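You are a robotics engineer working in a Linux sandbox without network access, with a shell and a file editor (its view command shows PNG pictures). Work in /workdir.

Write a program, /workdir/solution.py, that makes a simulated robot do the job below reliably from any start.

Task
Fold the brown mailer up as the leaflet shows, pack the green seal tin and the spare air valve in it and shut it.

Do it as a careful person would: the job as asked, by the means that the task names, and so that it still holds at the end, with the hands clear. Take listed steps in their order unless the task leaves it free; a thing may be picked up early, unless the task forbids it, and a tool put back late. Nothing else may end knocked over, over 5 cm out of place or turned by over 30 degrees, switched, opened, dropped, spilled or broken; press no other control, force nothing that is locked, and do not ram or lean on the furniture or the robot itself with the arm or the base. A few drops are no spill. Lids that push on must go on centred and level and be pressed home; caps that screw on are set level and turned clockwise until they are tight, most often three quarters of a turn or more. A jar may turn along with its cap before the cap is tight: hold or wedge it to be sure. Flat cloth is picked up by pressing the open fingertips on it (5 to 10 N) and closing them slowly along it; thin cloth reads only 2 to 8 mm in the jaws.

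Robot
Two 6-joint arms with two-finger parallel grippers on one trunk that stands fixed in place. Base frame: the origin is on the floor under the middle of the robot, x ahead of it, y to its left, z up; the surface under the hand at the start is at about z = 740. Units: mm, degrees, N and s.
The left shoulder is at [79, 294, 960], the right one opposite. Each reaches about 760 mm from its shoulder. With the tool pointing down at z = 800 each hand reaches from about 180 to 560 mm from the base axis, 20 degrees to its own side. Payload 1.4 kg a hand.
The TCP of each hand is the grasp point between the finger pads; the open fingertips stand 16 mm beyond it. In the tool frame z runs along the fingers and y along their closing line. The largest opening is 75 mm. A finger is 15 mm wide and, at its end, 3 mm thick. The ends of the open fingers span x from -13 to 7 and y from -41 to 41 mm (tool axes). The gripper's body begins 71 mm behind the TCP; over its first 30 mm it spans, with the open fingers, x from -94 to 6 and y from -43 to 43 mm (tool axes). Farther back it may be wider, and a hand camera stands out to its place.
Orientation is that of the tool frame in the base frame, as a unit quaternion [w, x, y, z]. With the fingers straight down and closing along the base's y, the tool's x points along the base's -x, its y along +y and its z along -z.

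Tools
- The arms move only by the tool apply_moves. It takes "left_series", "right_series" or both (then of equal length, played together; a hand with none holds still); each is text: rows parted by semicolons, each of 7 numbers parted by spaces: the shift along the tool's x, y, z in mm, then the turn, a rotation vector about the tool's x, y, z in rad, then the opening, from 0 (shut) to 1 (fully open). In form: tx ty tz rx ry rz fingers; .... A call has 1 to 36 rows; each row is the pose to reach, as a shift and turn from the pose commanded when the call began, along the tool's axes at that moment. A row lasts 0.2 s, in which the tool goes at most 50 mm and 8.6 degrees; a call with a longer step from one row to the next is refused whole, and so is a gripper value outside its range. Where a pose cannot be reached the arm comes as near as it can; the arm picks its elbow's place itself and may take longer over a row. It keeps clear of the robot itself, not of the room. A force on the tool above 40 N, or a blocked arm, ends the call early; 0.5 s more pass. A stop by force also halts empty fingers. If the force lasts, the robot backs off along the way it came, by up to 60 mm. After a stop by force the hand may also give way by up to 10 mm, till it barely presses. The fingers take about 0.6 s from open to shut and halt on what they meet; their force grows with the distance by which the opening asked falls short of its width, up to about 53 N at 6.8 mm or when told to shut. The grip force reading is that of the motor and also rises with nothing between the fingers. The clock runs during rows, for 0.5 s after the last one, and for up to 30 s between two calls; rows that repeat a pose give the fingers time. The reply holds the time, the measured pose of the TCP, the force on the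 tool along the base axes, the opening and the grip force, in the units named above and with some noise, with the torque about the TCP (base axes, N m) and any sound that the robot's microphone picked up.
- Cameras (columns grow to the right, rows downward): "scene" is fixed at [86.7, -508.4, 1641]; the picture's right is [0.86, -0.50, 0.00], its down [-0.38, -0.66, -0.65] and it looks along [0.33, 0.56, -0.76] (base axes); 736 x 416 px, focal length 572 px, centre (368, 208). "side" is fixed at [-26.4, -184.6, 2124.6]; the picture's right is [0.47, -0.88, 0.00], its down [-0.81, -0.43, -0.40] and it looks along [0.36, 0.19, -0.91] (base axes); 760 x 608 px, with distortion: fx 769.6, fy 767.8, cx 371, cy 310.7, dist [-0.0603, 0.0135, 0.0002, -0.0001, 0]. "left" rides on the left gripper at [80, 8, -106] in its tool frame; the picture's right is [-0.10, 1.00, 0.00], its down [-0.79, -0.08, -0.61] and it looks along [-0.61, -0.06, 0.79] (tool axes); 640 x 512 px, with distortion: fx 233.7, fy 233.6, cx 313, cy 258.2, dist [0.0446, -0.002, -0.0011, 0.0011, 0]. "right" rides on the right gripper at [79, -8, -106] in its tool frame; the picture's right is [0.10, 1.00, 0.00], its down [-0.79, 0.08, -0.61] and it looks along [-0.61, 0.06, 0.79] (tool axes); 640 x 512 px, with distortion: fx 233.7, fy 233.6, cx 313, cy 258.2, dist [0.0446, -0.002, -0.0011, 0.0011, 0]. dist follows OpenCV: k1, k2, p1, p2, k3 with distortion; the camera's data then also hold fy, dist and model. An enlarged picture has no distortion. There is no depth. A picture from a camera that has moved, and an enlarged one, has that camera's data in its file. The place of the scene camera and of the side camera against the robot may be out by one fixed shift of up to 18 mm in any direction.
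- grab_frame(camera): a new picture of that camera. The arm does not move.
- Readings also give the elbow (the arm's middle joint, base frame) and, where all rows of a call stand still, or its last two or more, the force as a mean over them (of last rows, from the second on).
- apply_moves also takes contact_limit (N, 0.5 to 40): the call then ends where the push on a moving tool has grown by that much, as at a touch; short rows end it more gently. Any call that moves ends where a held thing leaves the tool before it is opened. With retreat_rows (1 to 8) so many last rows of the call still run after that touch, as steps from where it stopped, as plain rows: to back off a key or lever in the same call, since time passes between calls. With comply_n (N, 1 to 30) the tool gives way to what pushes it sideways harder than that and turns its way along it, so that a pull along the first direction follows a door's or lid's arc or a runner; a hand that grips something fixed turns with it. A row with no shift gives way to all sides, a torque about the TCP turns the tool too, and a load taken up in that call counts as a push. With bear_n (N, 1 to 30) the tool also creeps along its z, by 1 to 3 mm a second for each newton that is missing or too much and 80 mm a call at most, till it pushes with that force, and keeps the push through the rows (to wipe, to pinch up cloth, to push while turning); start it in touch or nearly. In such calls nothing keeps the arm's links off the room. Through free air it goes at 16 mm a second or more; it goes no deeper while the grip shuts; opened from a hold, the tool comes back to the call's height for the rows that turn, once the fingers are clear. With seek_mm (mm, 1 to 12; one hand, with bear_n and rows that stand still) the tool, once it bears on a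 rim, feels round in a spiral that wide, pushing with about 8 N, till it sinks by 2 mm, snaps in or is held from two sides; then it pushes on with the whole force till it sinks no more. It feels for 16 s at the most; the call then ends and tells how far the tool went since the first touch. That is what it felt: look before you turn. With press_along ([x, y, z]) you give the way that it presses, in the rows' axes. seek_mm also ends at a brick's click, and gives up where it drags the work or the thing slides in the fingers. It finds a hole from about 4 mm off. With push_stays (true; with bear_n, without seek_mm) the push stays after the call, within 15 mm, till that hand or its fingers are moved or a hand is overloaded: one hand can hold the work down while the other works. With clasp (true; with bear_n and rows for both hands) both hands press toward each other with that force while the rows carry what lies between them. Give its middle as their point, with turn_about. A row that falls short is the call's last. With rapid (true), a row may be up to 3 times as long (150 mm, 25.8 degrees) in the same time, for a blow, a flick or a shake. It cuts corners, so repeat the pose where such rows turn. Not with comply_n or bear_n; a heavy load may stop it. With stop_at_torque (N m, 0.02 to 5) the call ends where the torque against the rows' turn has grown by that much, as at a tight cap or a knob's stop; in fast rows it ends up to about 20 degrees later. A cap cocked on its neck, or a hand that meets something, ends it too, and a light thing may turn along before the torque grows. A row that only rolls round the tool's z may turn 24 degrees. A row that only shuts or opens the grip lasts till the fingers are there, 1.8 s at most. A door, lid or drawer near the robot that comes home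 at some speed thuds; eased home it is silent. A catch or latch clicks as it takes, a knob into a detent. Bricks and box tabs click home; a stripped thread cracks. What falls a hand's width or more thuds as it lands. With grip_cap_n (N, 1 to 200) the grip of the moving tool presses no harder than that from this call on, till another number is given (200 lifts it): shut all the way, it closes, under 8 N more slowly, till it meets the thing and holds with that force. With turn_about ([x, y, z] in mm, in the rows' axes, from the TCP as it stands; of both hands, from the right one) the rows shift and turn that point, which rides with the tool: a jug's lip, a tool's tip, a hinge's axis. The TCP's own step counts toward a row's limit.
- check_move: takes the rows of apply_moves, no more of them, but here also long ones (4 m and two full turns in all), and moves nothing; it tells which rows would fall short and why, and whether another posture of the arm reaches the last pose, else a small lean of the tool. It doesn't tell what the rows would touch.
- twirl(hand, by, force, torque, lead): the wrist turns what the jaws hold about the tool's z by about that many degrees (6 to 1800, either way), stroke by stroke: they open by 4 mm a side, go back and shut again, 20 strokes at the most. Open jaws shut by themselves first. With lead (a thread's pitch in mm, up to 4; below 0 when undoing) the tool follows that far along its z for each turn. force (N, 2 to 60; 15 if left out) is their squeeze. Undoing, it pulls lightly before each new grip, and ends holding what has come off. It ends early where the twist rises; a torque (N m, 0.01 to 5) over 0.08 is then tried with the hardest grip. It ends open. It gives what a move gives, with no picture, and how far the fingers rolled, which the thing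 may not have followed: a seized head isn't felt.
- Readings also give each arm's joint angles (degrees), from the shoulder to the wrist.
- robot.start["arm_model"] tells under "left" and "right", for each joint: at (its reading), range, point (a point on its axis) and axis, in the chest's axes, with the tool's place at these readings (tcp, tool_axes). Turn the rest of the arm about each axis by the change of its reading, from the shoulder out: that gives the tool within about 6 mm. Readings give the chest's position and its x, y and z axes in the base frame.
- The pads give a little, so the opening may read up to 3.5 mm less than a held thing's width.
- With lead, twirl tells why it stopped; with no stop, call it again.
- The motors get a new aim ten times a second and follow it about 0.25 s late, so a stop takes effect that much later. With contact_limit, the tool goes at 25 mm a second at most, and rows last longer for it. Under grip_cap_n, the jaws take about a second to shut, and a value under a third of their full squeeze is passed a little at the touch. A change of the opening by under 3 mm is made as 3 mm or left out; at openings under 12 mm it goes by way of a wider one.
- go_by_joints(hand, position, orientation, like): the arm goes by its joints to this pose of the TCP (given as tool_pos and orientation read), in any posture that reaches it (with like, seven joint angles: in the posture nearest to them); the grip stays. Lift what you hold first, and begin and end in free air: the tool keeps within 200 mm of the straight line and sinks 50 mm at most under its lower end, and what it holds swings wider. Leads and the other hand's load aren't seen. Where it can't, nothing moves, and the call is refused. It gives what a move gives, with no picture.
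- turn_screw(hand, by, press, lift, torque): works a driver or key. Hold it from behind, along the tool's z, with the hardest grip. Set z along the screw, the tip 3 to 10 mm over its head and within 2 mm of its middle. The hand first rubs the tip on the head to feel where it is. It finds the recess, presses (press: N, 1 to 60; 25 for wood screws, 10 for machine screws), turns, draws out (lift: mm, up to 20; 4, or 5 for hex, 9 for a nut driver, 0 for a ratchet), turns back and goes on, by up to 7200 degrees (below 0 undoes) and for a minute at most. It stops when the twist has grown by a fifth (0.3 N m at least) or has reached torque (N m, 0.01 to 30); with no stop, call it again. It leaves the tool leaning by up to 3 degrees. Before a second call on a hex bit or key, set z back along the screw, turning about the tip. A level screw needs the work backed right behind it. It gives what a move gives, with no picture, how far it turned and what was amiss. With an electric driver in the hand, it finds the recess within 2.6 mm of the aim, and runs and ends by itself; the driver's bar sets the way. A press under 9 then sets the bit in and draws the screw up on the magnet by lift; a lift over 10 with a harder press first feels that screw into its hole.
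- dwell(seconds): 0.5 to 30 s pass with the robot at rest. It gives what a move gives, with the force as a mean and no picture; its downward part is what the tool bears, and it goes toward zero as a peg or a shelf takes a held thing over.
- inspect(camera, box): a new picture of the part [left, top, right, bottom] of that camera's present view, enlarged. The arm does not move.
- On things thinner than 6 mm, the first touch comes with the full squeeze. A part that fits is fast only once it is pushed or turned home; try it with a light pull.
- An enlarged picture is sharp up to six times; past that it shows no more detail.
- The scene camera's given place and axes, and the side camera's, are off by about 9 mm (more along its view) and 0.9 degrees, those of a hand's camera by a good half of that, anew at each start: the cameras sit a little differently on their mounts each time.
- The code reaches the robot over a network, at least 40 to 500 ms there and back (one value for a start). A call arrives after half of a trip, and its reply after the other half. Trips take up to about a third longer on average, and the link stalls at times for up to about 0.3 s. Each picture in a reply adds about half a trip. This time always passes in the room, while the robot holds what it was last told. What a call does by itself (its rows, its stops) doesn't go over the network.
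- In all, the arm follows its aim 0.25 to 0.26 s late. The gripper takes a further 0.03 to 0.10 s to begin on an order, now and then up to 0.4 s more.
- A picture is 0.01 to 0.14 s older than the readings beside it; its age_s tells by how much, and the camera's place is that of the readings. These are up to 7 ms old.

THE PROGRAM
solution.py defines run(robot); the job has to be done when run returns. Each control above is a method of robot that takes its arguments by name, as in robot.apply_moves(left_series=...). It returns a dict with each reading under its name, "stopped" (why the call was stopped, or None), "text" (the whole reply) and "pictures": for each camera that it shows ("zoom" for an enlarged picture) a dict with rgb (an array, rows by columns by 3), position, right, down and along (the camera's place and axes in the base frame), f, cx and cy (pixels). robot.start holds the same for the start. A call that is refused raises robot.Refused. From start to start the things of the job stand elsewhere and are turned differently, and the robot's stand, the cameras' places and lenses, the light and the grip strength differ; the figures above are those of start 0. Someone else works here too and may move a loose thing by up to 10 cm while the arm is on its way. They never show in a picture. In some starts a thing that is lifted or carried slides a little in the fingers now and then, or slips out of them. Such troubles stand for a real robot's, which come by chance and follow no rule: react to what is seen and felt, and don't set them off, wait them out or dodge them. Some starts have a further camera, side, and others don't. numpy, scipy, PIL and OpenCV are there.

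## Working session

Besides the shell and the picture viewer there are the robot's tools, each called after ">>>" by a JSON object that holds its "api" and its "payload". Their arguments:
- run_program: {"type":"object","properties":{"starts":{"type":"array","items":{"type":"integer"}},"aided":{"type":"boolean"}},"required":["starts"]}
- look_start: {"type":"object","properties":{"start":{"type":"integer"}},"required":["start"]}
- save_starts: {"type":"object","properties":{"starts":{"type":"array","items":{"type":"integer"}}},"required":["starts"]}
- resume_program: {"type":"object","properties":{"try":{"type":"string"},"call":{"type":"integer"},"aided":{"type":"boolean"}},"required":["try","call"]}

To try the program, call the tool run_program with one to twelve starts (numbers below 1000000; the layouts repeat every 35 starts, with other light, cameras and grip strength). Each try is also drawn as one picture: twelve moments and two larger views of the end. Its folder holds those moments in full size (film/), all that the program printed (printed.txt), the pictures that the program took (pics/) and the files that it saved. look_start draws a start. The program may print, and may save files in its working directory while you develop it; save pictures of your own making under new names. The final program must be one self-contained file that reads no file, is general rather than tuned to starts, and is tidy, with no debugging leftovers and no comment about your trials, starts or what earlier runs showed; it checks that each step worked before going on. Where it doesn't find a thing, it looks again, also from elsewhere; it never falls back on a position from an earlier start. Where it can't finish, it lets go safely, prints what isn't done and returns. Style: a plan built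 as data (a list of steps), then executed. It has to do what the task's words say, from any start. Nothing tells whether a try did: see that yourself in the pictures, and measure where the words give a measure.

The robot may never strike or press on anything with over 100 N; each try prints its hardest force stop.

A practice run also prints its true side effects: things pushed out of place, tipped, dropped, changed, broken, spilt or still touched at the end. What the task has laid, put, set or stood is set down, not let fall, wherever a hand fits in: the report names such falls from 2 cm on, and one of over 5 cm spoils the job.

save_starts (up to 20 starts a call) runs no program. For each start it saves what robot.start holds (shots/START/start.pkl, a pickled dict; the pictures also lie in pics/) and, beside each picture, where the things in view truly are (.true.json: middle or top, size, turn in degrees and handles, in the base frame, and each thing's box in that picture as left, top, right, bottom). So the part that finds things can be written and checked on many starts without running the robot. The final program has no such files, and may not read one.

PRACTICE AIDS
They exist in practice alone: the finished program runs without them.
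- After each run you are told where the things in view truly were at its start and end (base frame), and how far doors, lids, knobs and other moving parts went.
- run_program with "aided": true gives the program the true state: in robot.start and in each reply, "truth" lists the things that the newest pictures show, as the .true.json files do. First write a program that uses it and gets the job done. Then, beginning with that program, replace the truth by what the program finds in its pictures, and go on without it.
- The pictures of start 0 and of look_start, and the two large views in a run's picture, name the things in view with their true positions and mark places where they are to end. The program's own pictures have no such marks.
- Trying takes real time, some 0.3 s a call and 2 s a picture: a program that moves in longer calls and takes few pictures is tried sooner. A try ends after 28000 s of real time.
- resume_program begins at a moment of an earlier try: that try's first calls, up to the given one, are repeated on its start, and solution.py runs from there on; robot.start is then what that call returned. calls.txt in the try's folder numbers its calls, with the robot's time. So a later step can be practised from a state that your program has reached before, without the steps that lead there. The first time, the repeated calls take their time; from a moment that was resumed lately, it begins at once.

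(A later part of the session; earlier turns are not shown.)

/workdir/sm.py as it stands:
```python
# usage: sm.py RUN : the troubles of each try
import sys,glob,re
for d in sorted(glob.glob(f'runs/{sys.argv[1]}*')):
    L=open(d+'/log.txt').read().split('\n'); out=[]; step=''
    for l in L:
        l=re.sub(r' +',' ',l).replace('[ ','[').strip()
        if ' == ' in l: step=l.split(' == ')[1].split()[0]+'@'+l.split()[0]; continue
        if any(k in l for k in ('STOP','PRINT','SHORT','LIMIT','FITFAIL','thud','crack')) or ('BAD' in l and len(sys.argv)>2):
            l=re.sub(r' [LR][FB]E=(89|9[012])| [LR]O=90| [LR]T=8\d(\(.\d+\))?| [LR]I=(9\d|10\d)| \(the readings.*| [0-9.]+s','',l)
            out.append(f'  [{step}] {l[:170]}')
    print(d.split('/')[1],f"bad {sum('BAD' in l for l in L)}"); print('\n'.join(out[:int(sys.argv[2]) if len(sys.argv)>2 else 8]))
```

>>> {"api": "run_program", "payload": {"starts": [0,1,3,5,6,8], "aided": true}}

```text
start 0: the program ran to its end; ended at 426 s after 227 calls; force stops 0; side effects: none; picture: runs/102_start0/film.png
truly, at the start (base frame, mm): brown mailer middle [429.0, 30.0, 741.0], turned -123.0 degrees; green seal tin middle [399.0, 383.0, 748.0], turned 162.0 degrees; brown mailer inside top [433.0, 27.0, 743.0], turned -123.0 degrees; spare air valve middle [586.0, -223.0, 749.0], turned 81.0 degrees; brown mailer left front ear middle [423.0, 168.0, 741.0], turned to -0.0 degrees (shut 90.0, open 0.0); brown mailer front wall middle [361.0, 74.0, 741.0], turned to 0.0 degrees (shut 90.0, open 0.0); brown mailer left outer wall middle [497.0, 134.0, 741.0], turned to -0.0 degrees (shut 90.0, open 0.0); brown mailer left wall top middle [515.0, 162.0, 741.0], turned to -0.0 degrees (shut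 90.0, open 0.0); brown mailer left inner wall middle [533.0, 190.0, 741.0], turned to -0.0 degrees (shut 90.0, open 0.0); brown mailer right front ear middle [301.0, -21.0, 741.0], turned to -0.0 degrees (shut 90.0, open 0.0); brown mailer left back ear middle [558.0, 80.0, 741.0], turned to 0.0 degrees (shut 90.0, open 0.0); brown mailer back wall middle [499.0, -15.0, 741.0], turned to -0.0 degrees (shut 90.0, open 0.0); brown mailer right outer wall middle [362.0, -75.0, 741.0], turned to -0.0 degrees (shut 90.0, open 0.0); brown mailer right wall top middle [344.0, -103.0, 741.0], turned to -0.0 degrees (shut 90.0, open 0.0); leaflet middle [645.0, 404.0, 873.0], turned -76.0 degrees; brown mailer right back ear middle [436.0, -109.0, 741.0], turned to 0.0 degrees (shut 90.0, open 0.0)
truly, at the end (base frame, mm): brown mailer middle [405.0, 1.0, 741.0], turned -90.0 degrees; green seal tin middle [399.0, 383.0, 748.0], turned 162.0 degrees; brown mailer inside top [409.0, 1.0, 743.0], turned -90.0 degrees; spare air valve middle [394.0, -429.0, 749.0], turned 0.0 degrees; brown mailer right front ear middle [371.0, -89.0, 774.0], turned to 90.3 degrees (shut 90.0, open 0.0); brown mailer right outer wall middle [406.0, -123.0, 742.0], turned to 0.1 degrees (shut 90.0, open 0.0); brown mailer right back ear middle [443.0, -92.0, 775.0], turned to 82.2 degrees (shut 90.0, open 0.0); brown mailer front wall middle [348.0, 0.0, 771.0], turned to 79.5 degrees (shut 90.0, open 0.0); brown mailer right wall top middle [406.0, -157.0, 742.0], turned to -0.1 degrees (shut 90.0, open 0.0); brown mailer right inner wall middle [406.0, -190.0, 742.0], turned to -0.1 degrees (shut 90.0, open 0.0); brown mailer right lid wing middle [486.0, -103.0, 849.0], turned to -0.0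 degrees (shut 90.0, open 0.0); brown mailer back wall middle [464.0, 1.0, 771.0], turned to 74.9 degrees (shut 90.0, open 0.0); brown mailer lid middle [485.0, 1.0, 849.0], turned to -0.4 degrees (shut 90.0, open 0.0); brown mailer left front ear middle [369.0, 92.0, 774.0], turned to 85.5 degrees (shut 90.0, open 0.0); brown mailer tuck flap middle [506.0, 1.0, 922.0], turned to 0.1 degrees (shut 90.0, open 0.0); brown mailer left back ear middle [441.0, 93.0, 775.0], turned to 83.7 degrees (shut 90.0, open 0.0)
truly, parts that move: brown mailer left front ear turns from 90 (shut) to 0 (open) degrees: -0 at the start, -4.7 to 159.8 on the way, 85.5 at the end; brown mailer front wall turns from 90 (shut) to 0 (open) degrees: 0 at the start, -3.4 to 138.1 on the way, 79.5 at the end; brown mailer left outer wall turns from 90 (shut) to 0 (open) degrees: -0 at the start, -1.3 to 0.8 on the way, 0.6 at the end; brown mailer left wall top turns from 90 (shut) to 0 (open) degrees: -0 at the start, -0 to -0 on the way, -0 at the end; brown mailer left inner wall turns from 90 (shut) to 0 (open) degrees: -0 at the start, -0 to -0 on the way, -0 at the end; brown mailer right front ear turns from 90 (shut) to 0 (open) degrees: -0 at the start, -4.7 to 159.1 on the way, 90.3 at the end; brown mailer left back ear turns from 90 (shut) to 0 (open) degrees: 0 at the start, -0.1 to 146.9 on the way, 83.7 at the end; brown mailer back wall turns from 90 (shut) to 0 (open) degrees: -0 at the start, -0 to 135.8 on the way, 74.9 at the end
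hold both walls upright: the back wall is not upright
NOT DONE 8 hold both walls upright

start 1: the program ran to its end; ended at 390 s after 246 calls; force stops 1, the hardest at 45 N; side effects: none; picture: runs/102_start1/film.png
truly, at the start (base frame, mm): brown mailer middle [463.0, 10.0, 741.0], turned -89.0 degrees; green seal tin middle [416.0, 336.0, 748.0], turned -95.0 degrees; brown mailer inside top [467.0, 10.0, 743.0], turned -89.0 degrees; spare air valve middle [572.0, -295.0, 749.0], turned 50.0 degrees; brown mailer left front ear middle [381.0, 121.0, 741.0], turned to -0.0 degrees (shut 90.0, open 0.0); brown mailer left wall top middle [461.0, 168.0, 741.0], turned to -0.0 degrees (shut 90.0, open 0.0); brown mailer left outer wall middle [461.0, 134.0, 741.0], turned to -0.0 degrees (shut 90.0, open 0.0); brown mailer left inner wall middle [461.0, 201.0, 741.0], turned to -0.0 degrees (shut 90.0, open 0.0); brown mailer front wall middle [381.0, 9.0, 741.0], turned to 0.0 degrees (shut 90.0, open 0.0); brown mailer left back ear middle [542.0, 123.0, 741.0], turned to 0.0 degrees (shut 90.0, open 0.0); brown mailer right front ear middle [383.0, -104.0, 741.0], turned to -0.0 degrees (shut 90.0, open 0.0); brown mailer back wall middle [545.0, 11.0, 741.0], turned to -0.0 degrees (shut 90.0, open 0.0); brown mailer right inner wall middle [465.0, -181.0, 741.0], turned to -0.0 degrees (shut 90.0, open 0.0); brown mailer right outer wall middle [464.0, -114.0, 741.0], turned to -0.0 degrees (shut 90.0, open 0.0); brown mailer left lid wing middle [624.0, 116.0, 741.0], turned to 0.0 degrees (shut 90.0, open 0.0); brown mailer right wall top middle [464.0, -148.0, 741.0], turned to -0.0 degrees (shut 90.0, open 0.0)
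truly, at the end (base frame, mm): brown mailer middle [389.0, -196.0, 787.0], turned -159.0 degrees; green seal tin middle [416.0, 336.0, 748.0], turned -95.0 degrees; brown mailer inside top [390.0, -199.0, 784.0], turned -159.0 degrees; spare air valve middle [397.0, -426.0, 749.0], turned 0.0 degrees; brown mailer right front ear middle [280.0, -227.0, 857.0], turned to -1.3 degrees (shut 90.0, open 0.0); brown mailer front wall middle [386.0, -188.0, 857.0], turned to 62.5 degrees (shut 90.0, open 0.0); brown mailer right outer wall middle [273.0, -240.0, 787.0], turned to 0.4 degrees (shut 90.0, open 0.0); brown mailer right wall top middle [241.0, -252.0, 787.0], turned to -0.1 degrees (shut 90.0, open 0.0); brown mailer right inner wall middle [211.0, -264.0, 787.0], turned to -0.1 degrees (shut 90.0, open 0.0); brown mailer right lid wing middle [339.0, -359.0, 754.0], turned to 0.1 degrees (shut 90.0, open 0.0); brown mailer right back ear middle [303.0, -286.0, 745.0], turned to 0.2 degrees (shut 90.0, open 0.0); brown mailer lid middle [437.0, -322.0, 754.0], turned to 0.3 degrees (shut 90.0, open 0.0); brown mailer back wall middle [408.0, -247.0, 745.0], turned to 66.9 degrees (shut 90.0, open 0.0); brown mailer tuck flap middle [464.0, -393.0, 762.0], turned to 0.1 degrees (shut 90.0, open 0.0); brown mailer left front ear middle [491.0, -148.0, 856.0], turned to -0.0 degrees (shut 90.0, open 0.0); brown mailer left outer wall middle [505.0, -152.0, 787.0], turned to 0.0 degrees (shut 90.0, open 0.0)
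truly, parts that move: brown mailer left front ear turns from 90 (shut) to 0 (open) degrees: -0 at the start, -0 to 0.1 on the way, -0 at the end; brown mailer left wall top turns from 90 (shut) to 0 (open) degrees: -0 at the start, -0 to 0.2 on the way, 0.2 at the end; brown mailer left outer wall turns from 90 (shut) to 0 (open) degrees: -0 at the start, -1 to 1.1 on the way, 0 at the end; brown mailer left inner wall turns from 90 (shut) to 0 (open) degrees: -0 at the start, -0 to -0 on the way, 0 at the end; brown mailer front wall turns from 90 (shut) to 0 (open) degrees: 0 at the start, -4.5 to 112.2 on the way, 62.5 at the end; brown mailer left back ear turns from 90 (shut) to 0 (open) degrees: 0 at the start, -0.1 to 0.9 on the way, 0.1 at the end; brown mailer right front ear turns from 90 (shut) to 0 (open) degrees: -0 at the start, -1.4 to 0.2 on the way, -1.3 at the end; brown mailer back wall turns from 90 (shut) to 0 (open) degrees: -0 at the start, -0 to 135.7 on the way, 66.9 at the end
raise the back wall: the mailer is not in view
raise the front wall: stopped in row 8 (right hand): the force on the tool passed its limit at 45 N (the readings are from after the stop); the commanded pose is now the measured one
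raise the front wall: the mailer does not look as it should
raise the front wall: the mailer does not look as it should
NOT DONE 5 raise the front wall

start 3: the program ran to its end; ended at 986 s after 638 calls; force stops 0; side effects: none; picture: runs/102_start3/film.png
truly, at the start (base frame, mm): brown mailer middle [447.0, -25.0, 741.0], turned -82.0 degrees; green seal tin middle [506.0, 349.0, 748.0], turned 11.0 degrees; brown mailer inside top [451.0, -25.0, 743.0], turned -82.0 degrees; spare air valve middle [421.0, -317.0, 749.0], turned 23.0 degrees; brown mailer front wall middle [366.0, -36.0, 741.0], turned to 0.0 degrees (shut 90.0, open 0.0); brown mailer right front ear middle [383.0, -148.0, 741.0], turned to -0.0 degrees (shut 90.0, open 0.0); brown mailer left front ear middle [352.0, 75.0, 741.0], turned to -0.0 degrees (shut 90.0, open 0.0); brown mailer right outer wall middle [465.0, -148.0, 741.0], turned to -0.0 degrees (shut 90.0, open 0.0); brown mailer right wall top middle [469.0, -181.0, 741.0], turned to -0.0 degrees (shut 90.0, open 0.0); brown mailer right inner wall middle [474.0, -214.0, 741.0], turned to -0.0 degrees (shut 90.0, open 0.0); brown mailer left outer wall middle [430.0, 98.0, 741.0], turned to -0.0 degrees (shut 90.0, open 0.0); brown mailer back wall middle [529.0, -14.0, 741.0], turned to -0.0 degrees (shut 90.0, open 0.0); brown mailer right back ear middle [543.0, -125.0, 741.0], turned to 0.0 degrees (shut 90.0, open 0.0); brown mailer left wall top middle [425.0, 131.0, 741.0], turned to -0.0 degrees (shut 90.0, open 0.0); brown mailer left inner wall middle [421.0, 164.0, 741.0], turned to -0.0 degrees (shut 90.0, open 0.0); brown mailer left back ear middle [511.0, 98.0, 741.0], turned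 to 0.0 degrees (shut 90.0, open 0.0)
truly, at the end (base frame, mm): brown mailer middle [471.0, -30.0, 741.0], turned -106.0 degrees; green seal tin middle [473.0, -4.0, 751.0], turned -6.0 degrees; brown mailer inside top [475.0, -31.0, 743.0], turned -106.0 degrees; spare air valve middle [459.0, -61.0, 752.0], turned -15.0 degrees; brown mailer right lid wing middle [449.0, -109.0, 825.0], turned to 90.3 degrees (shut 90.0, open 0.0); brown mailer right wall top middle [446.0, -117.0, 803.0], turned to 81.6 degrees (shut 90.0, open 0.0); brown mailer tuck flap middle [432.0, -19.0, 865.0], turned to 73.1 degrees (shut 90.0, open 0.0); brown mailer right front ear middle [419.0, -109.0, 770.0], turned to 89.5 degrees (shut 90.0, open 0.0); brown mailer right outer wall middle [445.0, -120.0, 772.0], turned to 89.6 degrees (shut 90.0, open 0.0); brown mailer left lid wing middle [493.0, 47.0, 825.0], turned to 93.5 degrees (shut 90.0, open 0.0); brown mailer right inner wall middle [447.0, -113.0, 774.0], turned to 97.6 degrees (shut 90.0, open 0.0); brown mailer left wall top middle [496.0, 57.0, 802.0], turned to 93.2 degrees (shut 90.0, open 0.0); brown mailer left front ear middle [468.0, 64.0, 770.0], turned to 89.5 degrees (shut 90.0, open 0.0); brown mailer right back ear middle [474.0, -125.0, 770.0], turned to 89.5 degrees (shut 90.0, open 0.0); brown mailer lid middle [487.0, -35.0, 840.0], turned to 40.8 degrees (shut 90.0, open 0.0); brown mailer left outer wall middle [497.0, 60.0, 772.0], turned to 89.6 degrees (shut 90.0, open 0.0)
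truly, parts that move: brown mailer front wall turns from 90 (shut) to 0 (open) degrees: 0 at the start, -10.6 to 137.1 on the way, 90.6 at the end; brown mailer right front ear turns from 90 (shut) to 0 (open) degrees: -0 at the start, -3.3 to 153.1 on the way, 89.5 at the end; brown mailer left front ear turns from 90 (shut) to 0 (open) degrees: -0 at the start, -3.3 to 165.5 on the way, 89.5 at the end; brown mailer right outer wall turns from 90 (shut) to 0 (open) degrees: -0 at the start, -1.6 to 90.4 on the way, 89.6 at the end; brown mailer right wall top turns from 90 (shut) to 0 (open) degrees: -0 at the start, -0.2 to 98.3 on the way, 81.6 at the end; brown mailer right inner wall turns from 90 (shut) to 0 (open) degrees: -0 at the start, -0.2 to 110.9 on the way, 97.6 at the end; brown mailer left outer wall turns from 90 (shut) to 0 (open) degrees: -0 at the start, -1.4 to 90.4 on the way, 89.6 at the end; brown mailer back wall turns from 90 (shut) to 0 (open) degrees: -0 at the start, -0 to 136.5 on the way, 91.2 at the end
raise the back wall: the blank's front edge does not come up
raise the back wall: the base does not stay up
tuck the flap in: the flap is not behind the front wall
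tuck the flap in: the flap is not behind the front wall
tuck the flap in: the flap is not behind the front wall
NOT DONE 18 tuck the flap in

start 5: the program ran to its end; ended at 464 s after 265 calls; force stops 0; side effects: none; picture: runs/102_start5/film.png
truly, at the start (base frame, mm): brown mailer middle [429.0, -55.0, 741.0], turned -80.0 degrees; green seal tin middle [387.0, 261.0, 748.0], turned 145.0 degrees; brown mailer inside top [433.0, -54.0, 743.0], turned -80.0 degrees; spare air valve middle [538.0, -284.0, 749.0], turned 16.0 degrees; brown mailer left front ear middle [330.0, 41.0, 741.0], turned to -0.0 degrees (shut 90.0, open 0.0); brown mailer left wall top middle [401.0, 100.0, 741.0], turned to -0.0 degrees (shut 90.0, open 0.0); brown mailer left outer wall middle [407.0, 67.0, 741.0], turned to -0.0 degrees (shut 90.0, open 0.0); brown mailer left inner wall middle [395.0, 133.0, 741.0], turned to -0.0 degrees (shut 90.0, open 0.0); brown mailer front wall middle [348.0, -69.0, 741.0], turned to 0.0 degrees (shut 90.0, open 0.0); brown mailer left back ear middle [488.0, 70.0, 741.0], turned to 0.0 degrees (shut 90.0, open 0.0); brown mailer back wall middle [510.0, -41.0, 741.0], turned to -0.0 degrees (shut 90.0, open 0.0); brown mailer right front ear middle [369.0, -180.0, 741.0], turned to -0.0 degrees (shut 90.0, open 0.0); brown mailer right outer wall middle [451.0, -177.0, 741.0], turned to -0.0 degrees (shut 90.0, open 0.0); brown mailer left lid wing middle [570.0, 76.0, 741.0], turned to 0.0 degrees (shut 90.0, open 0.0); brown mailer right inner wall middle [463.0, -243.0, 741.0], turned to -0.0 degrees (shut 90.0, open 0.0); brown mailer right wall top middle [457.0, -210.0, 741.0], turned to -0.0 degrees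 (shut 90.0, open 0.0)
truly, at the end (base frame, mm): brown mailer middle [390.0, -12.0, 741.0], turned -95.0 degrees; green seal tin middle [387.0, 261.0, 748.0], turned 145.0 degrees; brown mailer inside top [394.0, -12.0, 743.0], turned -95.0 degrees; spare air valve middle [402.0, -435.0, 749.0], turned 2.0 degrees; brown mailer right front ear middle [349.0, -102.0, 773.0], turned to 82.4 degrees (shut 90.0, open 0.0); brown mailer right outer wall middle [379.0, -135.0, 741.0], turned to -0.0 degrees (shut 90.0, open 0.0); brown mailer right back ear middle [423.0, -108.0, 777.0], turned to 82.9 degrees (shut 90.0, open 0.0); brown mailer right wall top middle [376.0, -169.0, 742.0], turned to 0.1 degrees (shut 90.0, open 0.0); brown mailer front wall middle [335.0, -7.0, 771.0], turned to 82.8 degrees (shut 90.0, open 0.0); brown mailer right inner wall middle [373.0, -202.0, 742.0], turned to -0.1 degrees (shut 90.0, open 0.0); brown mailer right lid wing middle [473.0, -124.0, 844.0], turned to 0.0 degrees (shut 90.0, open 0.0); brown mailer back wall middle [452.0, -17.0, 770.0], turned to 68.1 degrees (shut 90.0, open 0.0); brown mailer lid middle [483.0, -20.0, 844.0], turned to -0.4 degrees (shut 90.0, open 0.0); brown mailer left back ear middle [439.0, 77.0, 777.0], turned to 83.2 degrees (shut 90.0, open 0.0); brown mailer tuck flap middle [511.0, -22.0, 915.0], turned to 0.0 degrees (shut 90.0, open 0.0); brown mailer left front ear middle [350.0, 104.0, 771.0], turned to 14.7 degrees (shut 90.0, open 0.0)
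truly, parts that move: brown mailer left front ear turns from 90 (shut) to 0 (open) degrees: -0 at the start, -7.4 to 32.6 on the way, 14.7 at the end; brown mailer left wall top turns from 90 (shut) to 0 (open) degrees: -0 at the start, -0 to 1 on the way, 1 at the end; brown mailer left outer wall turns from 90 (shut) to 0 (open) degrees: -0 at the start, -0.5 to 2.2 on the way, 0.1 at the end; brown mailer left inner wall turns from 90 (shut) to 0 (open) degrees: -0 at the start, -0 to 0.4 on the way, 0.3 at the end; brown mailer front wall turns from 90 (shut) to 0 (open) degrees: 0 at the start, -6 to 140 on the way, 82.8 at the end; brown mailer left back ear turns from 90 (shut) to 0 (open) degrees: 0 at the start, -0.1 to 146.5 on the way, 83.2 at the end; brown mailer back wall turns from 90 (shut) to 0 (open) degrees: -0 at the start, -0 to 135 on the way, 68.1 at the end; brown mailer right front ear turns from 90 (shut) to 0 (open) degrees: -0 at the start, -7.4 to 163.2 on the way, 82.4 at the end
raise the back wall: the base does not stay up
hold both walls upright: the back wall is not upright
NOT DONE 8 hold both walls upright

start 6: the program ran to its end; ended at 428 s after 243 calls; force stops 0; side effects: parcel right front ear is still touched; picture: runs/102_start6/film.png
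truly, at the start (base frame, mm): brown mailer middle [385.0, 5.0, 741.0], turned -42.0 degrees; green seal tin middle [461.0, 377.0, 748.0], turned -12.0 degrees; brown mailer inside top [387.0, 8.0, 743.0], turned -42.0 degrees; spare air valve middle [457.0, -215.0, 749.0], turned 40.0 degrees; brown mailer left back ear middle [355.0, 140.0, 741.0], turned to 0.0 degrees (shut 90.0, open 0.0); brown mailer left lid wing middle [416.0, 195.0, 741.0], turned to 0.0 degrees (shut 90.0, open 0.0); brown mailer left outer wall middle [293.0, 88.0, 741.0], turned to -0.0 degrees (shut 90.0, open 0.0); brown mailer left wall top middle [268.0, 111.0, 741.0], turned to -0.0 degrees (shut 90.0, open 0.0); brown mailer left inner wall middle [243.0, 133.0, 741.0], turned to -0.0 degrees (shut 90.0, open 0.0); brown mailer back wall middle [440.0, 66.0, 741.0], turned to -0.0 degrees (shut 90.0, open 0.0); brown mailer lid middle [494.0, 125.0, 741.0], turned to -0.0 degrees (shut 90.0, open 0.0); brown mailer left front ear middle [247.0, 20.0, 741.0], turned to -0.0 degrees (shut 90.0, open 0.0); brown mailer tuck flap middle [545.0, 182.0, 741.0], turned to -0.0 degrees (shut 90.0, open 0.0); brown mailer front wall middle [330.0, -56.0, 741.0], turned to 0.0 degrees (shut 90.0, open 0.0); brown mailer right lid wing middle [571.0, 56.0, 741.0], turned to 0.0 degrees (shut 90.0, open 0.0); brown mailer right back ear middle [522.0, -11.0, 741.0], turned to 0.0 degrees (shut 90.0, open 0.0)
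truly, at the end (base frame, mm): brown mailer middle [398.0, -1.0, 741.0], turned -100.0 degrees; green seal tin middle [461.0, 377.0, 748.0], turned -12.0 degrees; brown mailer inside top [402.0, -1.0, 743.0], turned -100.0 degrees; spare air valve middle [396.0, -418.0, 749.0], turned 2.0 degrees; brown mailer right front ear middle [347.0, -87.0, 774.0], turned to 80.4 degrees (shut 90.0, open 0.0); brown mailer right outer wall middle [376.0, -123.0, 742.0], turned to 0.4 degrees (shut 90.0, open 0.0); brown mailer right back ear middle [423.0, -100.0, 777.0], turned to 80.9 degrees (shut 90.0, open 0.0); brown mailer right wall top middle [370.0, -156.0, 742.0], turned to -0.0 degrees (shut 90.0, open 0.0); brown mailer front wall middle [342.0, 9.0, 771.0], turned to 79.5 degrees (shut 90.0, open 0.0); brown mailer right inner wall middle [365.0, -189.0, 742.0], turned to -0.1 degrees (shut 90.0, open 0.0); brown mailer right lid wing middle [471.0, -120.0, 844.0], turned to 0.0 degrees (shut 90.0, open 0.0); brown mailer back wall middle [460.0, -12.0, 770.0], turned to 68.0 degrees (shut 90.0, open 0.0); brown mailer lid middle [490.0, -17.0, 844.0], turned to -0.2 degrees (shut 90.0, open 0.0); brown mailer left front ear middle [380.0, 97.0, 774.0], turned to 82.4 degrees (shut 90.0, open 0.0); brown mailer left back ear middle [456.0, 84.0, 777.0], turned to 80.2 degrees (shut 90.0, open 0.0); brown mailer tuck flap middle [518.0, -22.0, 915.0], turned to 0.1 degrees (shut 90.0, open 0.0)
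truly, parts that move: brown mailer left back ear turns from 90 (shut) to 0 (open) degrees: 0 at the start, -0.2 to 142.5 on the way, 80.2 at the end; brown mailer left lid wing turns from 90 (shut) to 0 (open) degrees: 0 at the start, 0 to 1.3 on the way, 1.3 at the end; brown mailer left outer wall turns from 90 (shut) to 0 (open) degrees: -0 at the start, -1.2 to 1.3 on the way, 0.6 at the end; brown mailer left wall top turns from 90 (shut) to 0 (open) degrees: -0 at the start, -0 to -0 on the way, 0 at the end; brown mailer left inner wall turns from 90 (shut) to 0 (open) degrees: -0 at the start, -0 to -0 on the way, -0 at the end; brown mailer back wall turns from 90 (shut) to 0 (open) degrees: -0 at the start, -0 to 136 on the way, 68 at the end; brown mailer lid turns from 90 (shut) to 0 (open) degrees: -0 at the start, -0.4 to 0.9 on the way, -0.2 at the end; brown mailer left front ear turns from 90 (shut) to 0 (open) degrees: -0 at the start, -5.4 to 160.9 on the way, 82.4 at the end
hold both walls upright: the back wall is not upright
NOT DONE 8 hold both walls upright

start 8: the program ran to its end; ended at 185 s after 144 calls; force stops 0; side effects: none; picture: runs/102_start8/film.png
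truly, at the start (base frame, mm): brown mailer middle [367.0, -88.0, 741.0], turned -74.0 degrees; green seal tin middle [231.0, 227.0, 748.0], turned -59.0 degrees; brown mailer inside top [371.0, -87.0, 743.0], turned -74.0 degrees; spare air valve middle [278.0, -334.0, 749.0], turned -161.0 degrees; brown mailer left front ear middle [259.0, -1.0, 741.0], turned to -0.0 degrees (shut 90.0, open 0.0); brown mailer left wall top middle [324.0, 64.0, 741.0], turned to -0.0 degrees (shut 90.0, open 0.0); brown mailer left outer wall middle [333.0, 31.0, 741.0], turned to -0.0 degrees (shut 90.0, open 0.0); brown mailer left inner wall middle [315.0, 96.0, 741.0], turned to -0.0 degrees (shut 90.0, open 0.0); brown mailer left back ear middle [414.0, 42.0, 741.0], turned to 0.0 degrees (shut 90.0, open 0.0); brown mailer front wall middle [288.0, -110.0, 741.0], turned to 0.0 degrees (shut 90.0, open 0.0); brown mailer right front ear middle [320.0, -218.0, 741.0], turned to -0.0 degrees (shut 90.0, open 0.0); brown mailer right wall top middle [409.0, -240.0, 741.0], turned to -0.0 degrees (shut 90.0, open 0.0); brown mailer right outer wall middle [400.0, -207.0, 741.0], turned to -0.0 degrees (shut 90.0, open 0.0); brown mailer right inner wall middle [418.0, -272.0, 741.0], turned to -0.0 degrees (shut 90.0, open 0.0); brown mailer back wall middle [446.0, -66.0, 741.0], turned to -0.0 degrees (shut 90.0, open 0.0); brown mailer left lid wing middle [495.0, 56.0, 741.0], turned to 0.0 degrees (shut 90.0, open 0.0)
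truly, at the end (base frame, mm): brown mailer middle [367.0, -88.0, 741.0], turned -74.0 degrees; green seal tin middle [231.0, 227.0, 748.0], turned -59.0 degrees; brown mailer inside top [371.0, -87.0, 743.0], turned -74.0 degrees; spare air valve middle [416.0, -546.0, 749.0], turned 177.0 degrees; leaflet middle [563.0, 325.0, 873.0], turned -99.0 degrees; brown mailer left inner wall middle [315.0, 96.0, 741.0], turned to -0.0 degrees (shut 90.0, open 0.0); brown mailer left back ear middle [414.0, 42.0, 741.0], turned to 0.0 degrees (shut 90.0, open 0.0); brown mailer left lid wing middle [495.0, 56.0, 741.0], turned to 0.0 degrees (shut 90.0, open 0.0); brown mailer left wall top middle [324.0, 64.0, 741.0], turned to -0.0 degrees (shut 90.0, open 0.0); brown mailer left outer wall middle [333.0, 31.0, 741.0], turned to -0.0 degrees (shut 90.0, open 0.0); brown mailer left front ear middle [259.0, -1.0, 741.0], turned to -0.0 degrees (shut 90.0, open 0.0); brown mailer back wall middle [446.0, -66.0, 741.0], turned to -0.0 degrees (shut 90.0, open 0.0); brown mailer lid middle [523.0, -44.0, 741.0], turned to -0.0 degrees (shut 90.0, open 0.0); brown mailer right front ear middle [320.0, -218.0, 741.0], turned to -0.0 degrees (shut 90.0, open 0.0); brown mailer right inner wall middle [418.0, -272.0, 741.0], turned to -0.0 degrees (shut 90.0, open 0.0); brown mailer tuck flap middle [597.0, -24.0, 741.0], turned to -0.0 degrees (shut 90.0, open 0.0)
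truly, parts that move: brown mailer left front ear turns from 90 (shut) to 0 (open) degrees: -0 at the start, -0 to -0 on the way, -0 at the end; brown mailer left wall top turns from 90 (shut) to 0 (open) degrees: -0 at the start, -0 to -0 on the way, -0 at the end; brown mailer left outer wall turns from 90 (shut) to 0 (open) degrees: -0 at the start, -0 to -0 on the way, -0 at the end; brown mailer left inner wall turns from 90 (shut) to 0 (open) degrees: -0 at the start, -0 to -0 on the way, -0 at the end; brown mailer left back ear turns from 90 (shut) to 0 (open) degrees: 0 at the start, 0 to 0 on the way, 0 at the end; brown mailer front wall turns from 90 (shut) to 0 (open) degrees: 0 at the start, 0 to 0 on the way, 0 at the end; brown mailer right front ear turns from 90 (shut) to 0 (open) degrees: -0 at the start, -0 to -0 on the way, -0 at the end; brown mailer right wall top turns from 90 (shut) to 0 (open) degrees: -0 at the start, -0 to -0 on the way, -0 at the end
make room: the tin: the tin is not in view
make room: the tin: the tin is not in view
make room: the tin: the tin is not in view
make room: the tin: the tin is not in view
make room: the tin: the tin is not in view
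NOT DONE 2 make room: the tin
```

```bash
cd /workdir && python3 sm.py 102 12
```

```text
102_start0 bad 0
  [8@200] 223 418 PRINT hold both walls upright: the back wall is not upright
  [8@200] 227 426 PRINT NOT DONE 8 hold both walls upright
102_start1 bad 3
  [4@141] 178 286 loc raise_back:1368 [432 -49 -179] err [-5.5 14.2 -3. ] back=5(+13) mis 0.03 BAD
  [4@141] 184 294 PRINT raise the back wall: the mailer is not in view
  [5@217] 228 366 STOP raise_front:1437 stopped in row 8 (right hand): the force on the tool passed its limit at 45 N
  [5@217] 228 366 PRINT raise the front wall: stopped in row 8 (right hand): the force on the tool passed its limit at 45 N
  [5@217] 235 375 loc raise_front:1424 [389 -196 -159] err [-14.4 26.2 -3.1] front=62(-62) back=67(-58) tilt 61 mis 0.12 BAD
  [5@217] 235 375 PRINT raise the front wall: the mailer does not look as it should
  [5@217] 242 383 loc raise_front:1424 [389 -196 -159] err [-14.1 27.8 -3.7] front=62(-62) back=67(-58) tilt 61 mis 0.13 BAD
  [5@217] 242 383 PRINT raise the front wall: the mailer does not look as it should
  [5@217] 246 390 PRINT NOT DONE 5 raise the front wall
102_start3 bad 31
  [3@75] 112 181 loc find_blank:998 [477 -52 -170] err [-7.7 -12.2 -1.6] mis 0.01 BAD
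  [4@120] 128 206 loc raise_back:1368 [415 -36 -170] err [-9.6 -11.6 -1.3] back=-0(-2) mis 0.00 BAD
  [4@120] 141 228 loc scoop_front_edge:1415 [413 -37 -169] err [-13.5 -14.9 -1.3] back=17(+0) mis 0.01 BAD
  [4@120] 144 231 loc raise_back:1368 [413 -37 -169] err [-10.9 -2.1 -3.1] back=6(+8) mis 0.03 BAD
  [4@120] 150 239 loc scoop_front_edge:1415 [413 -37 -169] err [-23.6 4.4 -2.2] back=8(+8) mis 0.03 BAD
  [4@120] 153 242 loc raise_back:1368 [413 -37 -169] err [-16.7 -1.4 -2.4] back=8(+6) mis 0.02 BAD
  [4@120] 159 250 loc scoop_front_edge:1415 [413 -37 -169] err [-24.2 3.9 -2. ] back=8(+8) mis 0.03 BAD
  [4@120] 162 253 loc raise_back:1368 [413 -37 -169] err [-15. -2.5 -2.4] back=8(+6) mis 0.02 BAD
  [4@120] 168 262 loc scoop_front_edge:1415 [413 -37 -169] err [-23.1 2.8 -2. ] back=9(+7) mis 0.02 BAD
  [4@120] 171 265 loc raise_back:1368 [413 -37 -169] err [-15. -3.6 -2.3] back=9(+5) mis 0.02 BAD
  [4@120] 177 273 loc scoop_front_edge:1415 [413 -36 -169] err [-20.5 1.2 -2.2] back=9(+7) mis 0.02 BAD
  [4@120] 180 276 loc raise_back:1368 [413 -36 -169] err [-16. -3.4 -2.2] back=9(+5) mis 0.02 BAD
102_start5 bad 2
  [4@107] 131 212 loc raise_back:1368 [424 -42 -179] err [-3.2 16.9 -2.9] back=5(+14) mis 0.03 BAD
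  [4@107] 137 221 loc scoop_front_edge:1415 [424 -42 -179] err [8.5 26.3 -6.8] back=5(+15) mis 0.03 BAD
  [4@107] 145 239 PRINT raise the back wall: the base does not stay up
  [5@171] 173 282 LIMIT raise_front:1430 right joint 4 [49.9 57.8 26.8 96.1 -31.6 49.6]
  [5@171] 174 288 SHORT raise_front:1430 right hand out of reach, approached as far as the arm can: row 15 (row 15: joint 4 at its end (1 is at the shoulder); short by 15.0 mm and 
  [5@171] 174 288 LIMIT raise_front:1431 right joint 4 [49.5 52.5 40.5 87.4 -31.6 49.2]
  [8@236] 261 457 PRINT hold both walls upright: the back wall is not upright
  [8@236] 265 464 PRINT NOT DONE 8 hold both walls upright
102_start6 bad 1
  [4@126] 147 241 loc scoop_front_edge:1415 [418 -39 -177] err [3.1 -10.1 -4.1] back=17(+2) mis 0.00 BAD
  [8@215] 235 418 SHORT release_front:1127 left hand out of reach, approached as far as the arm can: row 2 (row 2: the arm would meet the other arm; short by 4.0 mm and 0.0 degrees
  [8@215] 239 421 PRINT hold both walls upright: the back wall is not upright
  [8@215] 243 428 PRINT NOT DONE 8 hold both walls upright
102_start8 bad 0
  [2@70] 82 116 PRINT make room: the tin: the tin is not in view
  [2@70] 98 134 PRINT make room: the tin: the tin is not in view
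  [2@70] 101 138 LIMIT let_go:1160 right joint 4 [-30.4 -14.9 105.9 88. 43.9 -92.3]
  [2@70] 102 140 SHORT let_go:1160 right hand out of reach, approached as far as the arm can: row 6 (row 6: joint 4 at its end (1 is at the shoulder); short by 8.0 mm and 0.0 degr
  [2@70] 114 152 PRINT make room: the tin: the tin is not in view
  [2@70] 128 167 PRINT make room: the tin: the tin is not in view
  [2@70] 142 182 PRINT make room: the tin: the tin is not in view
  [2@70] 144 185 PRINT NOT DONE 2 make room: the tin
```

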